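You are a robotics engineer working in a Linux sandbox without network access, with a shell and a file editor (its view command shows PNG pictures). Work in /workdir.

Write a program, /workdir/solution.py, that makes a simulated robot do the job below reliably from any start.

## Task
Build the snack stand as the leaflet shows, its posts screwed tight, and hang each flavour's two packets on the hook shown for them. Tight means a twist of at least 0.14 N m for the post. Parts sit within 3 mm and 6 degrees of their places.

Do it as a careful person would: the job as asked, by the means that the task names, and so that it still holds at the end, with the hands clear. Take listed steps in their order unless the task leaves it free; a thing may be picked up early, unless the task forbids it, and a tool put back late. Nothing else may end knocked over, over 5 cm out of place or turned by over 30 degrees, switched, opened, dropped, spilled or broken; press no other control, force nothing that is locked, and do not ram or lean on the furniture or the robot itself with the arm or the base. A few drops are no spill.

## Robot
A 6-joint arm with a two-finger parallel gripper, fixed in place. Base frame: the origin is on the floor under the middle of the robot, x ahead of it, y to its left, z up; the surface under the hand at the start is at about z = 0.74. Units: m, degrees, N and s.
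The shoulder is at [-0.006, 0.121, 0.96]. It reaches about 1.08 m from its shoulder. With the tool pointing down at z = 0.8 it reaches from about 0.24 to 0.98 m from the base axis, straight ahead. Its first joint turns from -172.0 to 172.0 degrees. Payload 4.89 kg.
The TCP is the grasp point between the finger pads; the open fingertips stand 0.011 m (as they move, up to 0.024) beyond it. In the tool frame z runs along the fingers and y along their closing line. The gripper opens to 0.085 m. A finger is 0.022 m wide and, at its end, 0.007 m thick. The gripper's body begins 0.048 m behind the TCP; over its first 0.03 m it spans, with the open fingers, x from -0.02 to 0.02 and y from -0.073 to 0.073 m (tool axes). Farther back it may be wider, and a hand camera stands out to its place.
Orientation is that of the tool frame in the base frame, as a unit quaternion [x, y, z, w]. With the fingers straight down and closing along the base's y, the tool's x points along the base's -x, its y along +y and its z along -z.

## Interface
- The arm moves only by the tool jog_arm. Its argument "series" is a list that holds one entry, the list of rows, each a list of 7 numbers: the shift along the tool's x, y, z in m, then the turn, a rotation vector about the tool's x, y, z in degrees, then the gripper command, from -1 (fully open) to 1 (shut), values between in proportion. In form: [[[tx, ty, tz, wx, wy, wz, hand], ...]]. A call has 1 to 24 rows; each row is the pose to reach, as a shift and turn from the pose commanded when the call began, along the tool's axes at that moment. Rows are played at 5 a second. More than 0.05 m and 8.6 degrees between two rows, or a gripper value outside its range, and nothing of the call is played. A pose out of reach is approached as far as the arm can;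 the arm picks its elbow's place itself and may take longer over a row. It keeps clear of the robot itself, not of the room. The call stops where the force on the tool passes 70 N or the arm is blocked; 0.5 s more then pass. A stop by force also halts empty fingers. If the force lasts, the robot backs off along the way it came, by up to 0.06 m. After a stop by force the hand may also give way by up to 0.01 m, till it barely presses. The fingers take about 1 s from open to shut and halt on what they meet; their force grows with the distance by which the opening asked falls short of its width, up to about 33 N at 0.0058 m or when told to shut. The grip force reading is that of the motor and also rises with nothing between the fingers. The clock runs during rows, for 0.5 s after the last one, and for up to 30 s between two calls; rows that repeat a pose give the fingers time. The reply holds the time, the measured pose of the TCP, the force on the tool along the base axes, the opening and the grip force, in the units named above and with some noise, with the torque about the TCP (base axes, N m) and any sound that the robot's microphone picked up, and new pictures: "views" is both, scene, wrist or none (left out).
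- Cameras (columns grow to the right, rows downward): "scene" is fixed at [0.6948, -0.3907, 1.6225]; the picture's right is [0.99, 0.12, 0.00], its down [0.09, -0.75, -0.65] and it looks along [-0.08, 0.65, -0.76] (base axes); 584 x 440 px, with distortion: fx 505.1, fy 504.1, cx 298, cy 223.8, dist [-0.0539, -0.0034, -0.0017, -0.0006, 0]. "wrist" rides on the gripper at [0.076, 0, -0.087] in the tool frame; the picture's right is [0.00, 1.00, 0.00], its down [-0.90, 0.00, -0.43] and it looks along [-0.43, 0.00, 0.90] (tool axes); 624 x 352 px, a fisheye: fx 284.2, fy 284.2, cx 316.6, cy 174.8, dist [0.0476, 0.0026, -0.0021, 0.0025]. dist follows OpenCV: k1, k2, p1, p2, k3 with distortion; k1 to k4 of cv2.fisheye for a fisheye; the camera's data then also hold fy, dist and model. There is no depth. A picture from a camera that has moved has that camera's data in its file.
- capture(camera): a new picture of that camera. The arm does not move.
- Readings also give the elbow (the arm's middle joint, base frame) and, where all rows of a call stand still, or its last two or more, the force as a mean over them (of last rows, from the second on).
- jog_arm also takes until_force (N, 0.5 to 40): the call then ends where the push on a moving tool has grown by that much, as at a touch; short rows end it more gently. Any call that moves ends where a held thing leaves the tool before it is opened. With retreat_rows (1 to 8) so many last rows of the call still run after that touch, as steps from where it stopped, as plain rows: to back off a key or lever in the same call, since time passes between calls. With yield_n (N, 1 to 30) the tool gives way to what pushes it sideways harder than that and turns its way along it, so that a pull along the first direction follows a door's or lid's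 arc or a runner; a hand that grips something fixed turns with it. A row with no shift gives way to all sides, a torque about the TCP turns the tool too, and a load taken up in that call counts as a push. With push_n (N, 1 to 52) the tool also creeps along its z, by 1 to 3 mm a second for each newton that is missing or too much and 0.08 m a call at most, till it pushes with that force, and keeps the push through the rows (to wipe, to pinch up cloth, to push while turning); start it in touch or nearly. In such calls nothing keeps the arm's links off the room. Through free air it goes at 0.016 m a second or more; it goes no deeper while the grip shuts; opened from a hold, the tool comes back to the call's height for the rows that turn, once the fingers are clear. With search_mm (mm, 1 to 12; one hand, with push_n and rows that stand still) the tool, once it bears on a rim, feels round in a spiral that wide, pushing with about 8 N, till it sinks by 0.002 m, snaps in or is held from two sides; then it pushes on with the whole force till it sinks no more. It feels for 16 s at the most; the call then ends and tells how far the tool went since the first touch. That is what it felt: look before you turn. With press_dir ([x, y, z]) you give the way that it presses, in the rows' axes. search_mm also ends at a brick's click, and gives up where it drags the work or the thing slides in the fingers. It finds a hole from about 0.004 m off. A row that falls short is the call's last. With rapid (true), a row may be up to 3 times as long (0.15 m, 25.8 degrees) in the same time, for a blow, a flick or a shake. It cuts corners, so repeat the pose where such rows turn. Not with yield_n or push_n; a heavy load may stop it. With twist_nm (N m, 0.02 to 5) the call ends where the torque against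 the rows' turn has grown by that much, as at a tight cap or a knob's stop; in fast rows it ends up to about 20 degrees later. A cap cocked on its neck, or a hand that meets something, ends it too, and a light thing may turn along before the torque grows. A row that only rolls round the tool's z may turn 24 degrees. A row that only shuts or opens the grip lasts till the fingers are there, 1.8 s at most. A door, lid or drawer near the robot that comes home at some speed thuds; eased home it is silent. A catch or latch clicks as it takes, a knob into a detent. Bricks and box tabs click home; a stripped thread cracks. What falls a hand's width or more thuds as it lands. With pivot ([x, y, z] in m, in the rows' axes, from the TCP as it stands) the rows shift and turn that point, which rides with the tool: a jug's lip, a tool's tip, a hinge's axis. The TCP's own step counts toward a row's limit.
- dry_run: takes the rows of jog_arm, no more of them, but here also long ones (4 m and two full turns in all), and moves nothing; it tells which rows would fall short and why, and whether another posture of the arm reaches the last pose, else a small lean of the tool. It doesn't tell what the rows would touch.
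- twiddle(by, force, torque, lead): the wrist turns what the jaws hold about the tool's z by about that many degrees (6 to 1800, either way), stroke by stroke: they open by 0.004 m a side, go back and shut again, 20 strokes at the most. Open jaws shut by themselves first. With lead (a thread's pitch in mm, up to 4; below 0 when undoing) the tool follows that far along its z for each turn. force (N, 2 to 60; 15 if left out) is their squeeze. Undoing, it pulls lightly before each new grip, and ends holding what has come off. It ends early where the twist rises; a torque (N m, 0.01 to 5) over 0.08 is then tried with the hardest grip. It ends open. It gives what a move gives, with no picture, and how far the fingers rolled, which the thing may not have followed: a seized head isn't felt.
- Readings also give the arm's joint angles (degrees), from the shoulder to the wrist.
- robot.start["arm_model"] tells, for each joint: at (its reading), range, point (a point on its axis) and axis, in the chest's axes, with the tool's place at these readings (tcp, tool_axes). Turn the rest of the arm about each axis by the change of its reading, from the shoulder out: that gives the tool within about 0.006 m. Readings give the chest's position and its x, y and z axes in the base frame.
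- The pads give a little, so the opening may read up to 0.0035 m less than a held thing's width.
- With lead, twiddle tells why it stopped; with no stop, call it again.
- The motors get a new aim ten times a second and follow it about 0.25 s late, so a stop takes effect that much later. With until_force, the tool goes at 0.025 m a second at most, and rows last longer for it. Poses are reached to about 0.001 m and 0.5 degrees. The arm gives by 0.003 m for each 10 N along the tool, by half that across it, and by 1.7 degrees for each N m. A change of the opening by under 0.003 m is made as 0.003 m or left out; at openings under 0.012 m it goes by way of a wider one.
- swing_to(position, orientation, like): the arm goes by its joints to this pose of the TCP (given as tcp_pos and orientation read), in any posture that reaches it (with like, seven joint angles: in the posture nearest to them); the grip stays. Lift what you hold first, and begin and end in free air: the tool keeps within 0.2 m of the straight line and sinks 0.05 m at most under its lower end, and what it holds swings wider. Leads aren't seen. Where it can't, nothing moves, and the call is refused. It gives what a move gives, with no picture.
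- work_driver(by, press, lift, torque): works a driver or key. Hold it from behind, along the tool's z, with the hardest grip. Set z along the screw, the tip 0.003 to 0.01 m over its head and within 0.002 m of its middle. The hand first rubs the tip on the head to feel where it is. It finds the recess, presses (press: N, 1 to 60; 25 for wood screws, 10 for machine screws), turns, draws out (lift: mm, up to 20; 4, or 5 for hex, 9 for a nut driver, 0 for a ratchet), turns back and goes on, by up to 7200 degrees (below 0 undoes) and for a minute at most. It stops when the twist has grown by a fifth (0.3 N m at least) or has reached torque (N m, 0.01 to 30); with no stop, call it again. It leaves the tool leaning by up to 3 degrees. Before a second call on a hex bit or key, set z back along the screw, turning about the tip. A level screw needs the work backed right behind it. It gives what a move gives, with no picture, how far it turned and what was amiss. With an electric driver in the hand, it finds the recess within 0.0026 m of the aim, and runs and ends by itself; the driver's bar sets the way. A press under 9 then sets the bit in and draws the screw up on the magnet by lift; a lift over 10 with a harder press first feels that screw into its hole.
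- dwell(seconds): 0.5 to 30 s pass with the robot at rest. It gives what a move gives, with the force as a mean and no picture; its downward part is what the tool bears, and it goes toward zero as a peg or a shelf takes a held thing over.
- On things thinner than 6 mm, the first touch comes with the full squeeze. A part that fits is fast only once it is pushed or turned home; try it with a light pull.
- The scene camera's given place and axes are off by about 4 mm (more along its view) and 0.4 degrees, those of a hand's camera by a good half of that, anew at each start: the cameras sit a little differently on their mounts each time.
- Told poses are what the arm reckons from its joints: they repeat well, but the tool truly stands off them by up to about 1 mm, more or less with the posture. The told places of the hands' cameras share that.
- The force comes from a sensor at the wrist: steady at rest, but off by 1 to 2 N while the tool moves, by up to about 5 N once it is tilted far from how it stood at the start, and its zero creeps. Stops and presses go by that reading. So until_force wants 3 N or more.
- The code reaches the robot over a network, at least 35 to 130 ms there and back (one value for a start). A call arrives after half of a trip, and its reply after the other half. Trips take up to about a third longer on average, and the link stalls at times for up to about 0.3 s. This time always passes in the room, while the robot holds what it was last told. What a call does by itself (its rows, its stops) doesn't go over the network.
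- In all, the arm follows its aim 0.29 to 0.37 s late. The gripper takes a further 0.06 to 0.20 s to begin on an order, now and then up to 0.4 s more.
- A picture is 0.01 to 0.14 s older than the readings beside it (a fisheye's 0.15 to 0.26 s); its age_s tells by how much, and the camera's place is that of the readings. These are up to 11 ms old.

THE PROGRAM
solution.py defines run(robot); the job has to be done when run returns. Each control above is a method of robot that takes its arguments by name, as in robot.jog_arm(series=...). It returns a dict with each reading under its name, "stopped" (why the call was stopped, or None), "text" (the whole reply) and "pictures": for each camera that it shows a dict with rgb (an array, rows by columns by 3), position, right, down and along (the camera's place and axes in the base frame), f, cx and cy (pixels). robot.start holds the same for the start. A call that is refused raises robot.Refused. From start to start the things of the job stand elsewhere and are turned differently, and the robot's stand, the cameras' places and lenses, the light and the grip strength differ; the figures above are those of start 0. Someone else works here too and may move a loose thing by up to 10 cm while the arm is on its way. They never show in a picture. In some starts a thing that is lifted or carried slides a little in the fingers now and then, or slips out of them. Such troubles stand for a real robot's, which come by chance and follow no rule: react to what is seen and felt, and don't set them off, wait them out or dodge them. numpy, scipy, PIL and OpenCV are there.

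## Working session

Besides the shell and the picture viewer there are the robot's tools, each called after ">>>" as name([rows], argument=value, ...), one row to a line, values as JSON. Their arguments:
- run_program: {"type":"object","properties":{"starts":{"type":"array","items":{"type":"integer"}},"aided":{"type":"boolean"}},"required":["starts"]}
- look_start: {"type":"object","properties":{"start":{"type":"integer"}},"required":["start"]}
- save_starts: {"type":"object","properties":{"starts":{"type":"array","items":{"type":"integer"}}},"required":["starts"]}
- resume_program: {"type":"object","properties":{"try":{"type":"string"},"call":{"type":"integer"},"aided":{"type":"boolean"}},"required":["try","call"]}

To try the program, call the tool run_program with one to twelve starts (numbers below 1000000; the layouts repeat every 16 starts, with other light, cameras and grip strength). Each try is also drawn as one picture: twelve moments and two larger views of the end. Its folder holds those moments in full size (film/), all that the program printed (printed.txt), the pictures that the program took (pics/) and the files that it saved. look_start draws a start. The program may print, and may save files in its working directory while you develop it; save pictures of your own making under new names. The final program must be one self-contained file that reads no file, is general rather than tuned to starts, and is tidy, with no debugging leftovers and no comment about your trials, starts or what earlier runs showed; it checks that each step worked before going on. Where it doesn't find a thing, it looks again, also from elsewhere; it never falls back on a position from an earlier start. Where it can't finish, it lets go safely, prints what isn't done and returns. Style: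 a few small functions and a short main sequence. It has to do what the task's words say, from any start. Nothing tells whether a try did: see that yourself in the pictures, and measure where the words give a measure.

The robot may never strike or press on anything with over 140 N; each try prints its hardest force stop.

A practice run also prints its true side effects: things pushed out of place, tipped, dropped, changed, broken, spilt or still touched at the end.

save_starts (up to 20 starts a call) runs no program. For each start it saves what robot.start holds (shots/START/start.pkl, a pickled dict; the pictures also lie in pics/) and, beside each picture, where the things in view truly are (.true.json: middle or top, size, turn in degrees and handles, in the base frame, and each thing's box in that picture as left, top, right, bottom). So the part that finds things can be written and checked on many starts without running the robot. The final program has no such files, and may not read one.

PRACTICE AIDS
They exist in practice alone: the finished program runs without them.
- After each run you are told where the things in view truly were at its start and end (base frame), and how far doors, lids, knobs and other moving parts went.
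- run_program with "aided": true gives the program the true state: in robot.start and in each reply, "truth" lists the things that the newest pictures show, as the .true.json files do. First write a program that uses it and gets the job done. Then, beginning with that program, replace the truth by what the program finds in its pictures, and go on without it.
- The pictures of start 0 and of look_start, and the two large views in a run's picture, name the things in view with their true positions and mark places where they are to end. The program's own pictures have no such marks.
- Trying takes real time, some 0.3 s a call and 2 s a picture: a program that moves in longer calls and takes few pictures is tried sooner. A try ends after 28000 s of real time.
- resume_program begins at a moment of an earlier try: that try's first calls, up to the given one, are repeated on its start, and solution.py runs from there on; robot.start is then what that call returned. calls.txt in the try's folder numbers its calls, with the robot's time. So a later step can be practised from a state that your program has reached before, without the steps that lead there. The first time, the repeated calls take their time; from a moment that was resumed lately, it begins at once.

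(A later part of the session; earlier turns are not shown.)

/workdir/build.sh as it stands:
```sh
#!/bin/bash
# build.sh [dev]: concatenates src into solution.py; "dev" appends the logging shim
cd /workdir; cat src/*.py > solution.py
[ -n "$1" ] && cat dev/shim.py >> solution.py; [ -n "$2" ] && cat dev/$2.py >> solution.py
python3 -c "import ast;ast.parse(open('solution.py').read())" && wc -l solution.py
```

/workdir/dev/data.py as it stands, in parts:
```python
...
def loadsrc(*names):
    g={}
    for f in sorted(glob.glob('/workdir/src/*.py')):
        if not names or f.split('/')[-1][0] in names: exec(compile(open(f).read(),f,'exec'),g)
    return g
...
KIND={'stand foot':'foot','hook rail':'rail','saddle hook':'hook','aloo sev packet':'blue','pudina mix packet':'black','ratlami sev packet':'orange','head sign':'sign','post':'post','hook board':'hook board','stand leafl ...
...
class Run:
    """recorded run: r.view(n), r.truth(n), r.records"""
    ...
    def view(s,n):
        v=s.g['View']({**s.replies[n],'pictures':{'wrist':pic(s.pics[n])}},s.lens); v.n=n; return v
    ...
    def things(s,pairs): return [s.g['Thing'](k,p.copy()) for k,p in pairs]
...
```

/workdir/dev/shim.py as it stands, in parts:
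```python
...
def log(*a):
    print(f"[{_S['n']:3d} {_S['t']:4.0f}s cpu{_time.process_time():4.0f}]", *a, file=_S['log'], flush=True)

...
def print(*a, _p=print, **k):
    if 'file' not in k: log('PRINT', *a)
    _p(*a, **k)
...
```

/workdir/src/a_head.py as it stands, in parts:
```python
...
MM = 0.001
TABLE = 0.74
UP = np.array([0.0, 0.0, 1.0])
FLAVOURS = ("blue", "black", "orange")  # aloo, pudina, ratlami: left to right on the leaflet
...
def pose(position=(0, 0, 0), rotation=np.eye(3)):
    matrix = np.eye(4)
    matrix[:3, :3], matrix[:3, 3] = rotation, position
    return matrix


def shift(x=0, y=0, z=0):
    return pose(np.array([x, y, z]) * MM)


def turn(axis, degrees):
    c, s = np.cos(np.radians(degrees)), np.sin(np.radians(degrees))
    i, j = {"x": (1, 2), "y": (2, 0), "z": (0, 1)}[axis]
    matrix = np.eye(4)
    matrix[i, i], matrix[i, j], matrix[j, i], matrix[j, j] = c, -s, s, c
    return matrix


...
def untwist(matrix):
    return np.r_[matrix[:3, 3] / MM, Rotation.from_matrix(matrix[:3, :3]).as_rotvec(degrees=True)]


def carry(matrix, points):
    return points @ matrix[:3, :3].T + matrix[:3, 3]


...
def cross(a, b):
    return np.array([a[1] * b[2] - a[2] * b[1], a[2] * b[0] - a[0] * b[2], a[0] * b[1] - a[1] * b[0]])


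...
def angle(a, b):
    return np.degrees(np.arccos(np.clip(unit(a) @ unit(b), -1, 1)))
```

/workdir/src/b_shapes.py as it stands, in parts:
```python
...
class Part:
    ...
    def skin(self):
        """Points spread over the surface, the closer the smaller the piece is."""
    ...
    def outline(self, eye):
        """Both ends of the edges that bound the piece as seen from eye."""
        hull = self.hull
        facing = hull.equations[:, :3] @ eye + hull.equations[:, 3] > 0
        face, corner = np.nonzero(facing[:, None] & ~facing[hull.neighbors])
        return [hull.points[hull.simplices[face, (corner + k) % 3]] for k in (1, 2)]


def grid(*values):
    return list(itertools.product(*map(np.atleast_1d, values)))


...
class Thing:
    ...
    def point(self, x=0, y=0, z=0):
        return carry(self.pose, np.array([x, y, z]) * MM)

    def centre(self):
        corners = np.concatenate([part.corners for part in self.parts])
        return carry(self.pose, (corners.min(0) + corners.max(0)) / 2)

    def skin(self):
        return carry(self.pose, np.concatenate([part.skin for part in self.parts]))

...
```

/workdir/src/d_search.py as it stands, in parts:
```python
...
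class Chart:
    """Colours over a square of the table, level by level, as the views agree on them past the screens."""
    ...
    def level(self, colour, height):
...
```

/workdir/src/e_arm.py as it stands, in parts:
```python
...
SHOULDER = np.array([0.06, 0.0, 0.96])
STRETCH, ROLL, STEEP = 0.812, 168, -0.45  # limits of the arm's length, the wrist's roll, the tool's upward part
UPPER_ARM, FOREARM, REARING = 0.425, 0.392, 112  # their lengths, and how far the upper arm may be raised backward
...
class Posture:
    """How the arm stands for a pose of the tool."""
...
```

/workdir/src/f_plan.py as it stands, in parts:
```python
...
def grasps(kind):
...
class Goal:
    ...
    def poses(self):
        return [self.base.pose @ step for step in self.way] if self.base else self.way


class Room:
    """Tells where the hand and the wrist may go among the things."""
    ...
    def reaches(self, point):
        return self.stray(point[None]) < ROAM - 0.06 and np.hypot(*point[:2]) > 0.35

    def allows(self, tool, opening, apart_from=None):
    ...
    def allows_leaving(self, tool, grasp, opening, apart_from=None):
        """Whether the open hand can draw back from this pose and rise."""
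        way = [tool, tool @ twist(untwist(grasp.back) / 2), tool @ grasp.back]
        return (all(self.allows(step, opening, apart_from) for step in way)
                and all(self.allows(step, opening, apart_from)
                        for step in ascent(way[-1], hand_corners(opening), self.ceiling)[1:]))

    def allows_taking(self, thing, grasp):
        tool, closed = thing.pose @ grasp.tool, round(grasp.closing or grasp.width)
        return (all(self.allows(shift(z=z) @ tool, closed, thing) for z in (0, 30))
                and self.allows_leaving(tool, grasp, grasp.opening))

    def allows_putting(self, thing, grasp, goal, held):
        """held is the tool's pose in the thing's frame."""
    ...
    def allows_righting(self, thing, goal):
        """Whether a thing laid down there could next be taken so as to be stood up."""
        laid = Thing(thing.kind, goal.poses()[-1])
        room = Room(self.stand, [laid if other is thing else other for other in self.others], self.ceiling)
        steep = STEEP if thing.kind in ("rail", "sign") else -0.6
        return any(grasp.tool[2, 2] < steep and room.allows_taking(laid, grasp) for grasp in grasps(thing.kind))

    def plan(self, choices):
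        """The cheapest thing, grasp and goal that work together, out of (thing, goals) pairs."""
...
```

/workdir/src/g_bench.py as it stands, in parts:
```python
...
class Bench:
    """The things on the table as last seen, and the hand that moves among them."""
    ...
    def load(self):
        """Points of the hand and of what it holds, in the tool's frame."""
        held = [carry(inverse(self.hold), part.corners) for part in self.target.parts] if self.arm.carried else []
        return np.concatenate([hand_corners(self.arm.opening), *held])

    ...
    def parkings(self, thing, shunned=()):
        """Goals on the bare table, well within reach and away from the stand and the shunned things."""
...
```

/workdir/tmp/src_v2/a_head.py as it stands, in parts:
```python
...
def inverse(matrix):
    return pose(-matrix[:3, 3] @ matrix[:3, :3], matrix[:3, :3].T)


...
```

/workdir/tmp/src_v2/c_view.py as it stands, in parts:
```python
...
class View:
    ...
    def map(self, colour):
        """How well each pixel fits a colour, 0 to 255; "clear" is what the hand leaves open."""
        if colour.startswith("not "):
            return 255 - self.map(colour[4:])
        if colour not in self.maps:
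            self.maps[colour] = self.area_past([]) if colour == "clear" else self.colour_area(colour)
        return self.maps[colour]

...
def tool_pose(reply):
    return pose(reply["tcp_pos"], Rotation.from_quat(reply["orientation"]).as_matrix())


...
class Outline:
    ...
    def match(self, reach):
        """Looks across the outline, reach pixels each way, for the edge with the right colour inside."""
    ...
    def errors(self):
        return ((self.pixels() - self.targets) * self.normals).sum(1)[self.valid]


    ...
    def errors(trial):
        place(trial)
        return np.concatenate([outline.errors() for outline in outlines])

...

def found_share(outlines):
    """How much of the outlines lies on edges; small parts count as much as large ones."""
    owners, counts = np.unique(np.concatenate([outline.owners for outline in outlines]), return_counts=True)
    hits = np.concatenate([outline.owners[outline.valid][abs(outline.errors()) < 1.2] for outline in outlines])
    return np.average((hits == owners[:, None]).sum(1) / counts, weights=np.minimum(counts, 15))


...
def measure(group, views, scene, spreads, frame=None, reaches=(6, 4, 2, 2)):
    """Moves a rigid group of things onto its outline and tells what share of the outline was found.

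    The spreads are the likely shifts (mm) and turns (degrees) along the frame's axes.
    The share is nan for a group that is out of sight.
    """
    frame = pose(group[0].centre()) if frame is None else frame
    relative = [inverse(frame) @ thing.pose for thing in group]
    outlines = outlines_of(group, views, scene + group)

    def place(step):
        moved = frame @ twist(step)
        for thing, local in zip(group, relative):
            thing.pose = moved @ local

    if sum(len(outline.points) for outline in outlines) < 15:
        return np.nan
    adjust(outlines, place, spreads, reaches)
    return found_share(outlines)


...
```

View /workdir/runs/015_start104/film.png

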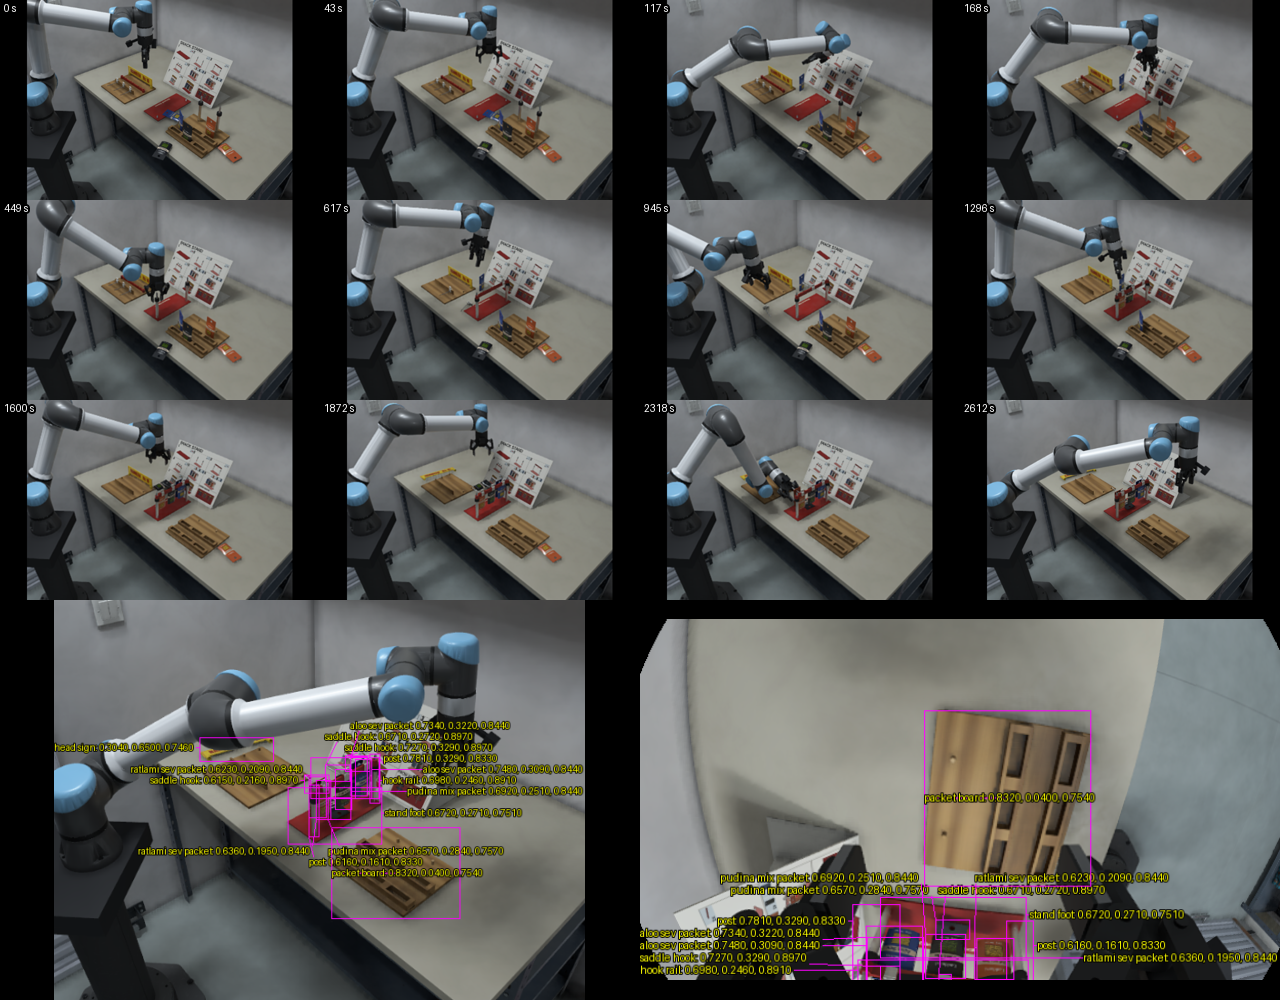

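```bash
cd /workdir && cat dev/data.py | head -120; cat tmp/t51.py; cat tmp/t56.py
```

```text
"""dev helpers: datasets and truth -> Things"""
import sys,glob,json,pickle,re,numpy as np,cv2
sys.path.insert(0,'/workdir/dev')
from cam import stack
def loadsrc(*names):
    g={}
    for f in sorted(glob.glob('/workdir/src/*.py')):
        if not names or f.split('/')[-1][0] in names: exec(compile(open(f).read(),f,'exec'),g)
    return g
def pic(path):
    d=json.load(open(path[:-4]+'.json')); d['rgb']=cv2.imread(path)[:,:,::-1].copy(); return d
SURVEYS=sorted(glob.glob('/workdir/runs/00[67]_*'),key=lambda s:int(s.split('start')[1]))
KIND={'stand foot':'foot','hook rail':'rail','saddle hook':'hook','aloo sev packet':'blue','pudina mix packet':'black','ratlami sev packet':'orange','head sign':'sign','post':'post','hook board':'hook board','stand leaflet':'leaflet','packet board':'packet board'}
CENTRE={'foot':(0,0,11.5),'rail':(0,0,12),'hook':(0,-37.5,-1),'blue':(0,0,54),'black':(0,0,54),'orange':(0,0,54),'sign':(0,0,36.5),'post':(0,0,83.5),'hook board':(0,0,20),'leaflet':(0,0,132.5),'packet board':(0,0,14)}
def from_truth(g,t):
    k=KIND[t['name']]
    T=g['pose'](t['centre'])@g['turn']('z',t['yaw'])@g['turn']('x',(t['tilt'] if k=='hook' else -t['tilt']))@g['shift'](*(-np.array(CENTRE[k])))
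    return g['Thing'](k,T)
def truth(g,d): return [from_truth(g,t) for t in json.load(open(d+'/truth.json'))]
def cam_pose(p):
    M=np.array([p['right'],p['down'],p['along']]).T; u,_,vt=np.linalg.svd(M); T=np.eye(4); T[:3,:3]=u@vt; T[:3,3]=p['position']; return T
def _nominal():
    from scipy.spatial.transform import Rotation
    L=[]
    for k in range(16):
        s=pickle.load(open(f'/workdir/shots/{k}/start.pkl','rb')); T=np.eye(4); T[:3,:3]=Rotation.from_quat(s['orientation']).as_matrix(); T[:3,3]=s['tcp_pos']
        L.append(np.linalg.inv(T)@cam_pose(s['pictures']['wrist']))
    M=np.mean(L,0); u,_,vt=np.linalg.svd(M[:3,:3]); M[:3,:3]=u@vt
    return M,np.std(L,0)
try: NOMINAL=np.load('/workdir/tmp/nominal.npy')
except Exception:
    NOMINAL,sd=_nominal(); print(NOMINAL.round(5),sd.round(5)); np.save('/workdir/tmp/nominal.npy',NOMINAL)
def reply(path,width=0.0853,camera='wrist'):
    from scipy.spatial.transform import Rotation
    p=pic(path); T=cam_pose(p)@np.linalg.inv(NOMINAL)
    return {'pictures':{camera:p},'tcp_pos':T[:3,3],'orientation':Rotation.from_matrix(T[:3,:3]).as_quat(),'gripper_width':width}
def survey(d): return [reply(f) for f in sorted(glob.glob(d+'/pics/*wrist.png'))[1:]]
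def overlay(g,view,things,scale=3,marks=(),gamma=0.75):
    im=cv2.resize((255*(view.rgb[:,:,::-1]/255.)**gamma).astype(np.uint8),None,fx=scale,fy=scale,interpolation=cv2.INTER_CUBIC)
    px=lambda uv:((uv+0.5)*scale-0.5)*16
    for t in things:
        eye=g['carry'](g['inverse'](t.pose),view.eye)
        for p in t.parts:
            for a,b in zip(*p.outline(eye)):
                uv=view.project(g['carry'](t.pose,a+(b-a)*np.linspace(0,1,8)[:,None]))
                if np.abs(uv).max()<900: cv2.polylines(im,[px(uv).astype(np.int32)],False,(0,255,0) if p.colour else (255,255,0),1,cv2.LINE_AA,4)
    for uv in marks: cv2.circle(im,tuple(px(uv).astype(int)),20,(255,0,255),-1,cv2.LINE_AA,4)
    return cv2.rotate(im,cv2.ROTATE_180)
def err(g,P,t):
    turn,carry,MM=g['turn'],g['carry'],0.001
    c=np.array(CENTRE[t.kind])*MM; best=None; pk=t.kind in('blue','black','orange')
    for f in [np.eye(4)]+[turn('z',180)]*(pk or t.kind in ('rail','sign','post','hook board','packet board'))+[turn('x',180),turn('y',180)]*bool(pk and t.pose[2,2]<.5):
        a=g['angle'](P[:3,2],t.pose[:3,2]) if t.kind=='post' else np.linalg.norm(g['untwist'](g['inverse'](t.pose)@P@f)[3:])
        e=(np.linalg.norm(carry(P,c)-carry(t.pose,c))/MM,a,(carry(P,c)-carry(t.pose,c))/MM)
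        if best is None or e[1]<best[1]: best=e
    return best
def nearest(g,thing,T):
    return min((err(g,thing.pose,t) for t in T if t.kind==thing.kind),key=lambda e:e[0],default=(999,999,np.zeros(3)))
class Run:
    """recorded run: r.view(n), r.truth(n), r.records"""
    def __init__(s,g,d):
        s.g=g; s.d=d if d.startswith('/') else '/workdir/runs/'+d
        s.records,s.replies=pickle.load(open(s.d+'/records.pkl','rb'))
        pics=sorted(glob.glob(s.d+'/pics/*_wrist.png'),key=lambda f:int(f.split('/')[-1].split('_')[0]))
        s.pics=dict(zip(sorted(s.replies),pics[len(pics)-len(s.replies):]))
        s.lens=g['Lens']()
        if s.records: s.lens.seat,s.lens.grey=s.records[-1]['seat'],s.records[-1]['grey']
    def view(s,n):
        v=s.g['View']({**s.replies[n],'pictures':{'wrist':pic(s.pics[n])}},s.lens); v.n=n; return v
    def truth(s,n): return [from_truth(s.g,t) for t in s.replies[n].get('truth',[]) if t['name'] in KIND]
    def things(s,pairs): return [s.g['Thing'](k,p.copy()) for k,p in pairs]
def crop(g,view,im,point,scale,w=420,h=420):
    u,v=view.project(np.asarray(point)); H,W=im.shape[:2]; u,v=int(W-(u+.5)*scale),int(H-(v+.5)*scale)
    im=cv2.copyMakeBorder(im,h,h,w,w,cv2.BORDER_CONSTANT); u,v=np.clip(u,0,W),np.clip(v,0,H)
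    return im[v+h//2:v+h//2+h,u+w//2:u+w//2+w].copy()
def mosaic(ims,cols,out,labels=None):
    ims=list(ims)
    for i,l in zip(ims,labels or []): cv2.putText(i,str(l),(4,14),0,0.5,(0,255,255),1)
    while len(ims)%cols: ims.append(ims[0]*0)
    cv2.imwrite(out,np.vstack([np.hstack(ims[i:i+cols]) for i in range(0,len(ims),cols)]))
"""overlay of recorded fits on views: t51 RUN n n n"""
import sys; sys.path.insert(0,'dev')
from data import *
g=loadsrc()
ims=[];labels=[]
for a in sys.argv[1:]:
    if '_' in a: r=Run(g,a); continue
    n=int(a); v=r.view(n); T=[]
    for rec in r.records:
        if n in rec['views'] and (rec['who']=='held' or rec['group'][0][0]=='hook'): T=[t for t in T if t.kind!=rec['group'][0][0]]+r.things(rec['group'])
    ims.append(cv2.resize(overlay(g,v,T,2),None,fx=.5,fy=.5,interpolation=cv2.INTER_AREA)); labels.append(n)
mosaic(ims,2,'tmp/o.png',labels)
import sys; sys.path.insert(0,'tmp')
from t54 import *
for S,pen in ((grid((0,4,8),(0,-15,15,-35,35,-55,55,-75,75,-100,100)),(60,250,35)),):
    E,P=trial((0.5,0.3,4,0.5,8,2),S,(6,4,2,2),pen)
    bad=(abs(E[:,2:5]).max(1)>2.5)|(E[:,7]<35)|(E[:,6]>8)
    print('good',(~bad).sum(),'mean',E[~bad,2:6].mean(0),'sd',E[~bad,2:6].std(0),'share',np.sort(E[~bad,7])[[0,1,len(E)//3]]); print(E[bad])
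```

```bash
cd /workdir && export OMP_NUM_THREADS=1 OPENBLAS_NUM_THREADS=1 && python3 tmp/t51.py 015_start104 501 608 613 783 793 798 && cat tmp/t54.py
```

```text
import sys; sys.path.insert(0,'dev')
from data import *
g=loadsrc(); globals().update({k:v for k,v in g.items() if not k.startswith('__') and k not in('crop',)})
np.set_printoptions(suppress=True,precision=1,linewidth=200)
cases=[]
for d in sorted(glob.glob('/workdir/runs/013_*')):
    r=Run(g,d); lastn=-99
    for rec in r.records:
        if rec['who']=='held' and rec['group'][0][0] in FLAVOURS:
            n=rec['views'][0]; first=n-lastn>12; lastn=n
            if not first or r.replies[n]['gripper_width']<.04: continue
            k=rec['group'][0][0]; c=carry(rec['before'],np.array([0,0,.054]))
            T=[t for t in r.replies[n].get('truth',[]) if KIND.get(t['name'])==k]
            if not T: continue
            t=min(T,key=lambda t:np.linalg.norm(c-t['centre']))
            cases.append((d[-2:],r.view(n),rec,t))
print(len(cases))
def trial(spreads,starts,reaches,pen=(60,250,35)):
    E=[];P_=[]
    for name,view,rec,t in cases:
        tool=view.hand.pose; scene=[Thing(k,p) for k,p in rec['scene']]
        frame=tool@turn('y',np.degrees(np.arctan2(-tool[2,0],-tool[2,2])))@shift(z=15); tr=[]
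        for slide,swing in starts:
            tw=Thing(rec['group'][0][0],frame@shift(z=slide)@turn('y',swing)@inverse(frame)@rec['before'])
            sh=np.nan_to_num(measure([tw],[view],scene,spreads,frame,reaches))
            tr.append((sh-slide/pen[0]-min(abs(swing),pen[2])/pen[1],tw.pose,sh))
        _,P,sh=max(tr,key=lambda t:t[0])
        e=(carry(P,np.array([0,0,.054]))-t['centre'])/MM; x=P[:3,0]
        E.append([int(name),view.n,e@x,e@np.cross(UP,x),e[2],angle(P[:3,2],UP)-t['tilt'],t['tilt'],sh*100,angle(-UP,tool[:3,2])]); P_.append(P)
    return np.array(E),P_
if __name__=='__main__':
    S=grid((0,4),(0,-15,15,-35,35,-55,55,-75,75))
    for name,re in (('now',(6,4,2,2)),('wide',(16,10,6,4,2))):
        E,P=trial((0.5,0.3,4,0.5,8,2),S,re)
        bad=(abs(E[:,2:5]).max(1)>2.5)|(E[:,7]<45)|(E[:,6]>8)
        print(name,'good',(~bad).sum(),'mean',E[~bad,2:6].mean(0),'sd',E[~bad,2:6].std(0),'share',np.sort(E[~bad,7])[[0,1,len(E)//3]]); print(E[bad])
```

View /workdir/tmp/o.png

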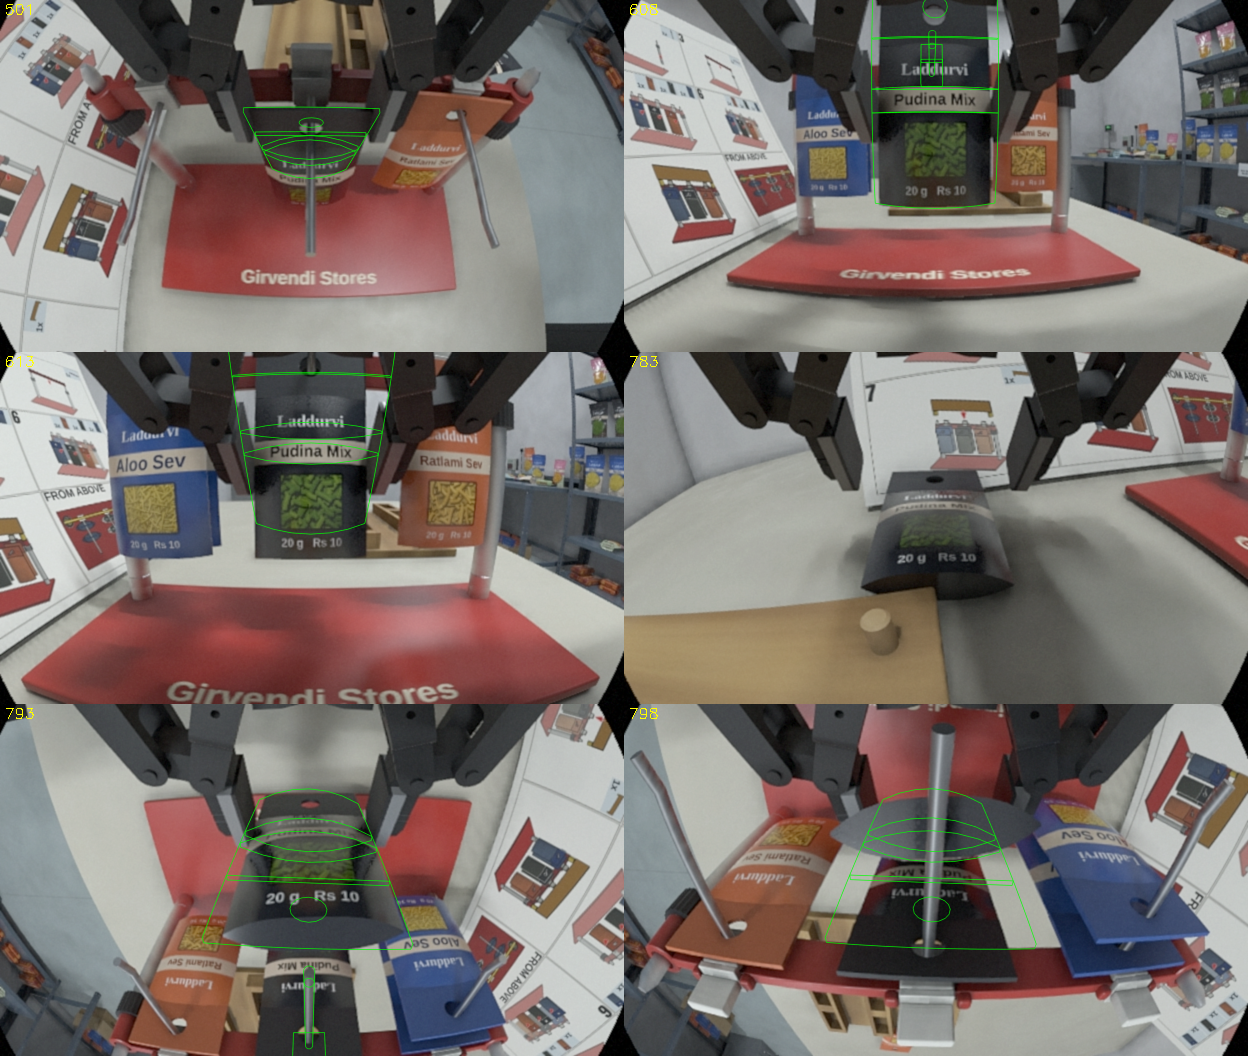

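```bash
cd /workdir && export OMP_NUM_THREADS=1 OPENBLAS_NUM_THREADS=1 && cat > tmp/t61.py <<'EOF'
"""outcome of each take/put in the logs"""
import glob,re,collections
C=collections.defaultdict(collections.Counter)
for f in sorted(glob.glob('/workdir/runs/01[3-9]_*/log.txt')):
    cur=None
    def close(res):
        global cur
        if cur: C[cur[0]][res]+=1
        cur=None
    for l in open(f):
        l=l.split('] ',1)[-1].strip()
        m=re.match(r'take (\w+)@.* up(\d+) cost ([\d.]+) lean (\d+)',l)
        if m:
            close('ok'); k=m[1] if m[1] not in('blue','black','orange') else 'packet'
            cur=[f"{k} {'up' if int(m[2])<30 else 'lying'} {'rough' if float(m[3])>=20 else ''} take",k]
        m=re.match(r'put (.*?) \[.* up(\d+) lean (\d+)',l)
        if m and cur and cur[0].endswith('take'): cur[0]=cur[0][:-4]+('park '+('up' if int(m[2])<30 else 'lying') if m[1]=='park' else 'seat')+(' lean' if int(m[3])>35 else '')
        m=re.match(r'PRINT Looking again: (.*)',l)
        if m: close(re.sub('blue|black|orange|first |second ','',m[1])[:32])
    close('ok')
for k in sorted(C): print(k,dict(C[k]))
EOF
python3 tmp/t61.py
cat > tmp/t62.py <<'EOF'
import sys; sys.path.insert(0,'dev')
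from data import *
g=loadsrc(); globals().update({k:v for k,v in g.items() if not k.startswith('__') and k not in('crop',)})
np.set_printoptions(suppress=True,precision=1,linewidth=200)
r=Run(g,'015_start104')
rec=[x for x in r.records if x['who']=='shows' or x['who']=='inspect'][-1]
print(rec['who'],rec['views'],[k for k,p in rec['group']],[k for k,p in rec['scene']])
T=r.things(rec['group']+rec['scene']); foot=[t for t in T if t.kind=='foot'][0]
stand=[foot]+[t for t in T if t is not foot and t.centre()[2]>.8 and t.kind!='leaflet']; others=[t for t in T if t not in stand]
pickle.dump(([(t.kind,t.pose) for t in stand],[(t.kind,t.pose) for t in others]),open('tmp/s104.pkl','wb'))
p=[t for t in others if t.kind=='black'][0]
print(untwist(inverse(foot.pose)@p.pose),carry(inverse(foot.pose),p.point(z=108))/MM)
room=Room(stand,others,TABLE+.205)
for gr in grasps('black'):
    tool=p.pose@gr.tool
    if Posture(tool).possible:
        c=round(gr.closing or gr.width)
        a=[room.allows(tool,c,p),room.allows(shift(z=30)@tool,c,p),room.allows(tool,gr.opening),room.allows(tool@gr.back,gr.opening),room.allows_leaving(tool,gr,gr.opening)]
        if a[0]: print(round(gr.cost,1),carry(inverse(foot.pose),tool[:3,3])/MM,round(angle(-UP,tool[:3,2])),a)
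EOF
python3 tmp/t62.py | head -60
```

```text
hook lying rough park lying {'ok': 2}
hook lying rough park up lean {'ok': 2}
hook lying rough take {'the hook is not where it was': 1}
hook up  seat {'ok': 76, 'the thing has slipped out of the': 5, 'stopped in row 10: the force on ': 1, 'the stand is not where it was': 1}
hook up  take {'the hook is not where it was': 1}
packet lying  park lying {'the thing has slipped out of the': 3, 'ok': 4}
packet lying  park lying lean {'ok': 5}
packet lying  park up {'ok': 4, 'the thing has slipped out of the': 2}
packet lying  park up lean {'ok': 16}
packet lying  seat lean {'the  has swung in the fingers': 4, 'ok': 23, 'the  packet is not in its place': 2, 'stopped in row 2: the arm was bl': 1, 'the thing has slipped out of the': 1}
packet lying  take {'the  is not where it was': 3, 'the fingers did not close on the': 1}
packet up  park up {'ok': 18, 'the thing has slipped out of the': 2}
packet up  seat {'ok': 124, 'the  has swung in the fingers': 1, 'the thing has slipped out of the': 7}
packet up  take {'the  is not where it was': 2, 'the fingers did not close on the': 1}
packet up rough park up {'ok': 3}
packet up rough take {'the  is not where it was': 1}
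post lying rough park up lean {'ok': 2}
post lying rough take {'the fingers met something at the': 1}
post up  seat {'ok': 56, 'the thing has slipped out of the': 3}
rail up  seat {'ok': 26, 'the stand is not where it was': 2, 'the thing has slipped out of the': 1}
sign up  park up {'the thing has slipped out of the': 1}
sign up  seat {'ok': 22}
inspect [969, 971] ['foot', 'post', 'post', 'rail'] ['hook', 'hook', 'hook', 'orange', 'black', 'blue', 'blue', 'orange', 'hook board', 'packet board', 'leaflet', 'sign', 'black']
[ -3.3 -73.2  17.6 -91.    3.9  -3.9] [ 6.  34.4 15.6]
27.5 [ -3.4 -73.7  32.9] 46 [True, True, True, True, True]
30.5 [ -3.4 -73.7  35.9] 46 [True, True, True, True, True]
27.5 [ -3.2 -70.9  33.6] 39 [True, True, True, True, True]
30.5 [ -3.2 -70.9  36.6] 39 [True, True, True, True, True]
27.5 [ -2.6 -64.8  34. ] 24 [True, True, True, True, True]
30.5 [ -2.6 -64.7  37. ] 24 [True, True, True, True, True]
7.5 [ -3.6 -76.   32. ] 52 [True, True, True, True, True]
10.5 [ -3.6 -76.   35. ] 52 [True, True, True, True, True]
7.5 [ -3.4 -73.7  32.9] 46 [True, True, True, True, True]
10.5 [ -3.4 -73.7  35.9] 46 [True, True, True, True, True]
10.5 [ -3.2 -70.9  36.6] 39 [True, True, True, True, True]
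27.1 [ -2.8 -66.7  32.8] 46 [True, True, True, True, True]
30.1 [ -2.8 -66.7  35.8] 46 [True, True, True, True, True]
27.1 [ -2.6 -64.   33.5] 39 [True, True, True, True, True]
30.1 [ -2.6 -63.9  36.5] 39 [True, True, True, True, True]
7.1 [ -3.  -69.   31.9] 52 [True, True, True, True, True]
10.1 [ -3.  -69.   34.9] 52 [True, True, True, True, True]
7.1 [ -2.8 -66.7  32.8] 46 [True, True, True, True, True]
10.1 [ -2.8 -66.7  35.8] 46 [True, True, True, True, True]
26.1 [ -1.8 -55.1  31.6] 52 [True, True, True, True, True]
29.1 [ -1.8 -55.   34.6] 52 [True, True, True, True, True]
26.1 [ -1.6 -52.8  32.5] 46 [True, True, True, True, True]
29.1 [ -1.6 -52.7  35.5] 46 [True, True, True, True, True]
26.1 [ -1.3 -50.   33.3] 39 [True, True, True, True, True]
29.1 [ -1.3 -50.   36.3] 39 [True, True, True, True, True]
6.1 [ -1.8 -55.1  31.6] 52 [True, True, True, True, True]
9.1 [ -1.8 -55.   34.6] 52 [True, True, True, True, True]
25.0 [ -0.3 -38.2  31.3] 52 [True, True, True, True, True]
28.0 [ -0.3 -38.1  34.3] 52 [True, True, True, True, True]
25.0 [ -0.1 -35.9  32.2] 46 [True, True, True, True, True]
28.0 [ -0.1 -35.8  35.2] 46 [True, True, True, True, True]
25.0 [  0.1 -33.1  33. ] 39 [True, False, True, True, True]
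28.0 [  0.1 -33.   36. ] 39 [True, False, True, True, True]
26.1 [  1.2 -21.2  31. ] 52 [True, False, True, True, True]
29.1 [  1.2 -21.2  34. ] 52 [True, False, True, True, True]
26.1 [  1.4 -18.9  31.9] 46 [True, False, True, True, True]
29.1 [  1.4 -18.9  34.9] 46 [True, False, True, True, True]
27.1 [ 2.4 -7.3 30.8] 52 [True, False, True, True, True]
30.1 [ 2.4 -7.2 33.8] 52 [True, False, True, True, True]
```

```bash
cd /workdir && export OMP_NUM_THREADS=1 OPENBLAS_NUM_THREADS=1 && cat > tmp/t63.py <<'EOF'
import sys,time,collections; sys.path.insert(0,'dev')
from data import *
g=loadsrc(); globals().update({k:v for k,v in g.items() if not k.startswith('__') and k not in('crop',)})
np.set_printoptions(suppress=True,precision=2,linewidth=200)
r=Run(g,'015_start104')
st,ot=pickle.load(open('tmp/s104.pkl','rb'))
class R: start=dict(tcp_pos=[0,0,1],orientation=[0,1,0,0])
b=Bench(R); b.stand=r.things(st); b.others=r.things(ot)
views=[r.view(n) for n in sorted(r.replies)[3:13]]
b.table=Chart(views,b.stand[0].point(),.62)
p=[t for t in b.others if t.kind=='black'][0]
goals=b.parkings(p); room=b.room()
im=cv2.cvtColor(b.table.level('table',0),cv2.COLOR_GRAY2BGR)//2
cell=lambda P:((P-b.table.origin)[...,1::-1]/b.table.CELL).astype(np.int32)
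for t in b.things: cv2.polylines(im,[cv2.convexHull(cell(t.skin()))],True,(0,255,0))
for rr in (.49,.83): cv2.circle(im,tuple(map(int,cell(np.zeros(3)))),int(rr/.003),(255,0,0))
for G in goals: cv2.circle(im,tuple(map(int,cell(G.poses()[-1][:3,3]))),1,(0,0,255) if G.cost>5 else (0,255,255),-1)
cv2.imwrite('tmp/o.png',cv2.resize(im[::-1,::-1],None,fx=2,fy=2))
gs=[gr for gr in grasps('black') if Posture(p.pose@gr.tool).possible and room.allows_taking(p,gr)]
print(len(goals),len(gs),[(round(x.cost,1),round(angle(-UP,(p.pose@x.tool)[:3,2]))) for x in gs])
C=collections.Counter()
for G in goals:
    if G.cost>5:
        ok=[x for x in gs if (G.poses()[-1]@x.tool)[2,2]<STEEP and room.allows_putting(p,x,G,x.tool)]
        C[(bool(ok),room.allows_righting(p,G))]+=1
print(C)
t=time.time(); print(room.plan([(p,goals)]),time.time()-t)
EOF
python3 tmp/t63.py
```

```text
55 31 [(np.float64(27.5), 46), (np.float64(30.5), 46), (np.float64(27.5), 39), (np.float64(30.5), 39), (np.float64(27.5), 24), (np.float64(30.5), 24), (np.float64(7.5), 52), (np.float64(10.5), 52), (np.float64(7.5), 46), (np.float64(10.5), 46), (np.float64(10.5), 39), (np.float64(27.1), 46), (np.float64(30.1), 46), (np.float64(27.1), 39), (np.float64(30.1), 39), (np.float64(7.1), 52), (np.float64(10.1), 52), (np.float64(7.1), 46), (np.float64(10.1), 46), (np.float64(26.1), 52), (np.float64(29.1), 52), (np.float64(26.1), 46), (np.float64(29.1), 46), (np.float64(26.1), 39), (np.float64(29.1), 39), (np.float64(6.1), 52), (np.float64(9.1), 52), (np.float64(25.0), 52), (np.float64(28.0), 52), (np.float64(25.0), 46), (np.float64(28.0), 46)]
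Counter({(False, False): 9, (False, True): 6, (True, False): 2})
None 5.120522499084473
```

View /workdir/tmp/o.png

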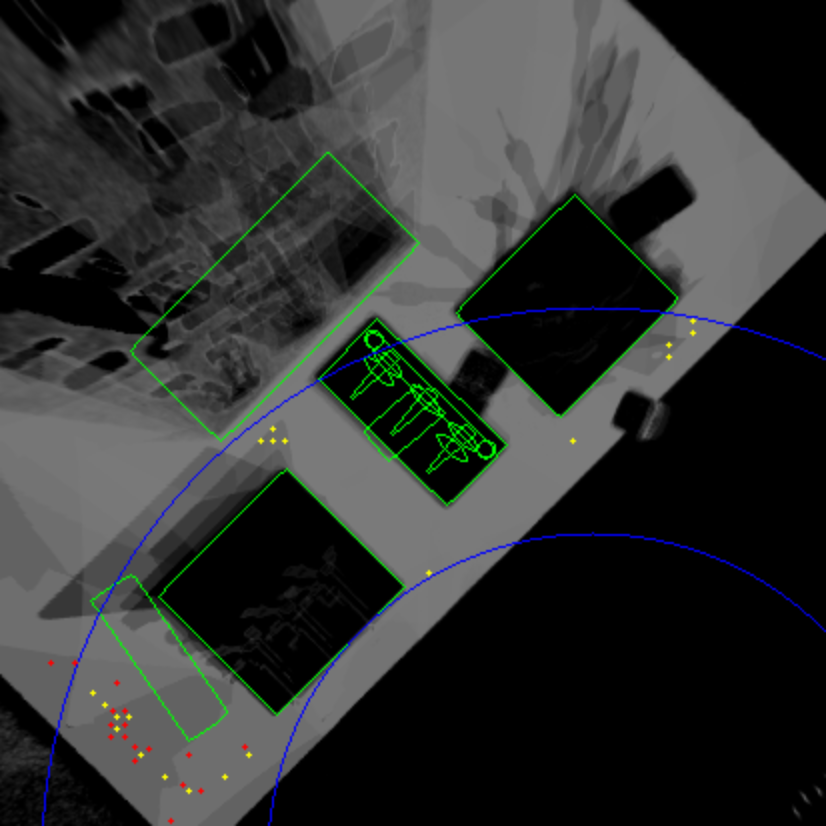

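```bash
cd /workdir && export OMP_NUM_THREADS=1 OPENBLAS_NUM_THREADS=1 && cat > tmp/t64.py <<'EOF'
import sys,time,collections; sys.path.insert(0,'dev')
from data import *
g=loadsrc(); globals().update({k:v for k,v in g.items() if not k.startswith('__') and k not in('crop',)})
np.set_printoptions(suppress=True,precision=3,linewidth=200)
def arm(tool):
    P=Posture(tool); d=P.wrist[2]-SHOULDER
    bend=np.arccos(min((UPPER_ARM**2+P.stretch**2-FOREARM**2)/(2*UPPER_ARM*P.stretch),1)); a=bend+np.arcsin(d[2]/P.stretch)
    elbow=SHOULDER+UPPER_ARM*(np.cos(a)*cross(P.side,UP)+np.sin(a)*UP)
    return P,elbow
r=Run(g,'015_start101')
rec=[x for x in r.records if x['who']=='held' and x['views']==[531]][0]
T=r.things(rec['scene']); tool=r.view(531).hand.pose
print('look',tool[:3,3],tool[:3,2])
for tcp in (tool[:3,3],np.array([0.7383,0.1945,0.8068])):
    t=tool.copy(); t[:3,3]=tcp; P,e=arm(t); print(P.wrist,'elbow',e)
    pts=np.linspace(P.wrist[2],e,9)
    for th in T:
        d=np.linalg.norm(th.skin()[:,None]-np.r_[P.wrist[:2],pts],axis=2).min(0)/MM
        if d.min()<100: print(th.kind,d.round())
s=pickle.load(open('shots/0/start.pkl','rb')); print(arm(tool_pose(s))[1],s['elbow'])
EOF
python3 tmp/t64.py
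```

```text
look [0.685 0.155 0.798] [ 0.707  0.532 -0.466]
[[ 0.514  0.027  0.911]
 [ 0.451  0.042  0.834]
 [ 0.42  -0.088  0.834]] elbow [ 0.383 -0.079  1.225]
[[ 0.567  0.066  0.92 ]
 [ 0.508  0.074  0.839]
 [ 0.49  -0.059  0.839]] elbow [ 0.394 -0.046  1.219]
[0.104 0.024 1.382] [0.1, 0.0299, 1.382]
```

```bash
cd /workdir && cat > solution.py <<'EOF'
def run(robot):
    print(robot.start["text"][:1200])
    robot.capture(camera="scene")
    robot.capture(camera="wrist")
EOF
```

```text
(no output)
```

>>> resume_program(try="015_start101", call=535, aided=true)

```text
start 101: the program ran to its end; ended at 1402 s after 2 calls; force stops 0; side effects: stand ratlami2 is still touched; picture: runs/016_start101/film.png
truly, at the start (base frame, m): stand foot middle [0.705, 0.273, 0.751], turned -53.0 degrees; hook rail middle [0.464, 0.457, 0.762], turned -45.0 degrees; saddle hook middle [0.34, 0.435, 0.778], turned -45.0 degrees; saddle hook middle [0.391, 0.384, 0.778], turned -45.0 degrees; saddle hook middle [0.442, 0.333, 0.778], turned -45.0 degrees; aloo sev packet middle [0.986, -0.045, 0.804], turned 25.0 degrees; pudina mix packet middle [0.817, 0.117, 0.804], turned -10.0 degrees; ratlami sev packet middle [0.754, 0.004, 0.804], turned -45.0 degrees; aloo sev packet middle [0.863, 0.001, 0.804], turned -45.0 degrees; pudina mix packet middle [0.81, -0.052, 0.804], turned -45.0 degrees; ratlami sev packet middle [0.824, -0.209, 0.748], turned -55.0 degrees; head sign middle [0.51, 0.503, 0.786], turned -45.0 degrees; post middle [0.881, 0.103, 0.833], turned -45.0 degrees; post middle [0.966, 0.018, 0.833], turned -45.0 degrees
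truly, at the end (base frame, m): stand foot middle [0.705, 0.273, 0.751], turned -53.0 degrees; hook rail middle [0.735, 0.296, 0.891], turned -52.0 degrees; saddle hook middle [0.754, 0.209, 0.9], turned -52.0 degrees; saddle hook middle [0.656, 0.336, 0.897], turned -52.0 degrees; saddle hook middle [0.705, 0.273, 0.897], turned -52.0 degrees; aloo sev packet middle [0.663, 0.341, 0.844], turned 128.0 degrees; pudina mix packet middle [0.713, 0.279, 0.844], turned -53.0 degrees; ratlami sev packet middle [0.776, 0.226, 0.845], turned -56.0 degrees; aloo sev packet middle [0.679, 0.354, 0.844], turned -52.0 degrees; pudina mix packet middle [0.728, 0.29, 0.844], turned -52.0 degrees; ratlami sev packet middle [0.749, 0.202, 0.856], turned 126.0 degrees; head sign middle [0.51, 0.503, 0.786], turned -45.0 degrees; post middle [0.806, 0.202, 0.833], turned -41.0 degrees; post middle [0.663, 0.39, 0.833], turned -12.0 degrees; packet board middle [0.867, 0.004, 0.754], turned -45.0 degrees; stand leaflet middle [0.846, 0.477, 0.873], turned -35.0 degrees
time_s: 1401.3
tcp_pos: [0.7383, 0.1941, 0.807]
orientation: [-0.257, 0.79, 0.173, 0.53]
contact_force: [1.3, 0.1, -0.1]
ft_torque: [-0.06, 0.09, 0.12]
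gripper_width: 0.0531
gripper_force: 5.3
joint angles: [-8.4, 56.3, 0.0, 112.0, 228.5, 49.6, -20.3]
elbow: [0.411, -0.0439, 1.196]
joints allow a turn about the tool's z of: [190.0, -150.0]
the forearm leant on something, up to 82 N
chest position: [0.0, 0.0001, 0.9602]
chest axes: [[1.0, 0.0, -0.0001], [0.0, 1.0, 0.0], [0.0001, 0.0, 1.0]]
hardest press of base, trunk or arm so far: 82 N
stops so far: 1
stopped in row 2: the arm was blocked (forearm on something outside); the commanded pose is now the measured one
```

```bash
cd /workdir && ./build.sh dev && ls runs/016_start101/pics runs/016_start101/film; python3 -c "
import cv2,glob,numpy as np
f=sorted(glob.glob('runs/016_start101/pics/*scene.png'))[-1]; a=cv2.resize(cv2.imread(f),None,fx=1.8,fy=1.8); cv2.imwrite('tmp/o.png',a)
import pickle; s=pickle.load(open('shots/0/start.pkl','rb')); print(s['arm_model'])"
```

```text
1776 solution.py
runs/016_start101/film:
00_0s.png
01_28s.png
02_66s.png
03_121s.png
04_154s.png
05_336s.png
06_423s.png
07_640s.png
08_796s.png
09_982s.png
10_1344s.png
11_1402s.png

runs/016_start101/pics:
585_scene.json
585_scene.png
586_wrist.json
586_wrist.png
{'at': [28.42, 6.69, 0.0, 103.64, 110.24, 89.91, 28.4], 'range': [[-170.0, 170.0], [-95.0, 112.0], [0.0, 0.0], [2.0, 164.0], [-66.0, 273.0], [-170.0, 170.0], [-175.0, 175.0]], 'point': [[0.06, 0.0, 0.0], [-0.0057, 0.1214, 0.0], [-0.0057, 0.1214, 0.0], [0.1002, 0.0297, 0.4221], [0.4235, 0.2047, 0.286], [0.363, 0.3164, 0.286], [0.4508, 0.3641, 0.1858]], 'axis': [[0.0, 0.0, 1.0], [-0.476, 0.8794, 0.0], [0.0, 0.0, 0.0], [-0.476, 0.8794, 0.0], [0.476, -0.8794, 0.0], [-0.8794, -0.476, 0.0015], [-0.0021, 0.0007, -1.0]], 'slides': [False, False, False, False, False, False, False], 'tcp': [0.4504, 0.3642, 0.0438], 'tool_axes': [[-1.0, -0.0005,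 0.0021], [-0.0005, 1.0, 0.0007], [-0.0021, 0.0007, -1.0]]}
```

View /workdir/tmp/o.png

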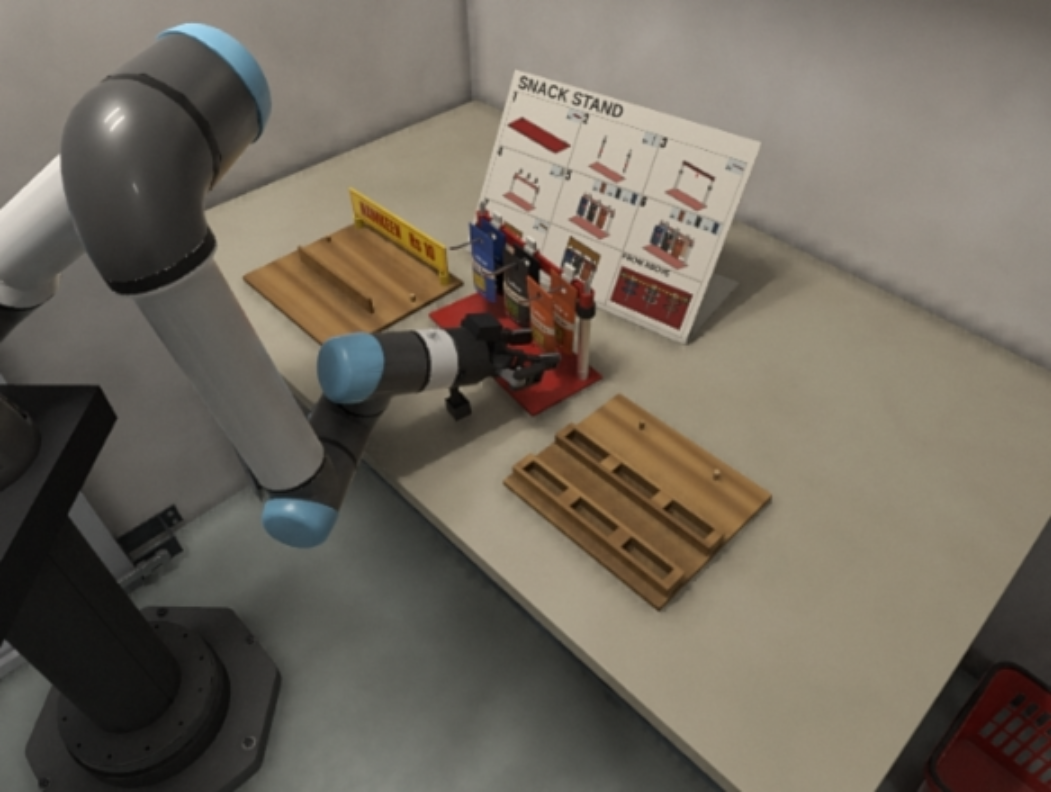

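```bash
cd /workdir && export OMP_NUM_THREADS=1 OPENBLAS_NUM_THREADS=1 && python3 - <<'EOF'
import re
p='src/c_view.py'; s=open(p).read()
s=s.replace('''def found_share(outlines):''','''def found_share(outlines, within):''')
s=s.replace('''[abs(outline.errors()) < 1.2] for''','''[abs(outline.errors()) < within] for''')
s=s.replace('''    return found_share(outlines)''','''    return found_share(outlines, 0.6 * reaches[-1])''')
open(p,'w').write(s)
EOF
cat > tmp/t65.py <<'EOF'
"""held packets: all recorded cases with truth"""
import sys,time; sys.path.insert(0,'dev')
from data import *
g=loadsrc(); globals().update({k:v for k,v in g.items() if not k.startswith('__') and k not in('crop',)})
np.set_printoptions(suppress=True,precision=1,linewidth=200)
def cases(part=0,parts=1):
    for d in sorted(glob.glob('/workdir/runs/01[345]_*'))[part::parts]:
        if not glob.glob(d+'/records.pkl'): continue
        r=Run(g,d); lastn=-99
        for rec in r.records:
            if rec['who']=='held' and rec['group'][0][0] in FLAVOURS:
                n=rec['views'][0]; first=n-lastn>7; lastn=n
                if r.replies[n]['gripper_width']<.04: continue
                k=rec['group'][0][0]; c=carry(rec['before'],np.array([0,0,.054]))
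                T=[t for t in r.replies[n].get('truth',[]) if KIND.get(t['name'])==k]
                if not T: continue
                t=min(T,key=lambda t:np.linalg.norm(c-t['centre']))
                lean=angle(-UP,tool_pose(r.replies[n])[:3,2])
                if k!='black' and lean<25 and n%4: continue
                yield d.split('/')[-1],first,r.view(n),rec,t
SW=(0,-15,15,-35,35,-55,55,-75,75,-100,100)
def fits(view,rec,reaches,spreads=(0.5,0.3,4,0.5,8,2),starts=grid((0,6),SW)):
    tool=view.hand.pose; scene=[Thing(k,p) for k,p in rec['scene']]
    frame=tool@turn('y',np.degrees(np.arctan2(-tool[2,0],-tool[2,2])))@shift(z=15); out=[]
    for slide,swing in starts:
        tw=Thing(rec['group'][0][0],frame@shift(z=slide)@turn('y',swing)@inverse(frame)@rec['before'])
        sh=np.nan_to_num(measure([tw],[view],scene,spreads,frame,reaches))
        out.append((slide,swing,sh,tw.pose,untwist(inverse(frame)@tw.pose@inverse(rec['before'])@frame)))
    return out
if __name__=='__main__':
    part=int(sys.argv[1]); R=[]
    for name,first,view,rec,t in cases(part,2):
        R.append(dict(name=name,n=view.n,first=first,kind=rec['group'][0][0],lean=angle(-UP,view.hand.pose[:3,2]),t=t,before=rec['before'],
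                      fits={re:fits(view,rec,re) for re in ((6,4,2,2),(10,6,4,4),(14,10,6,6))}))
    pickle.dump(R,open(f'tmp/held{part}.pkl','wb')); print(len(R))
EOF
(timeout 570 python3 tmp/t65.py 0 & timeout 570 python3 tmp/t65.py 1; wait)
```

```text
111
127
```

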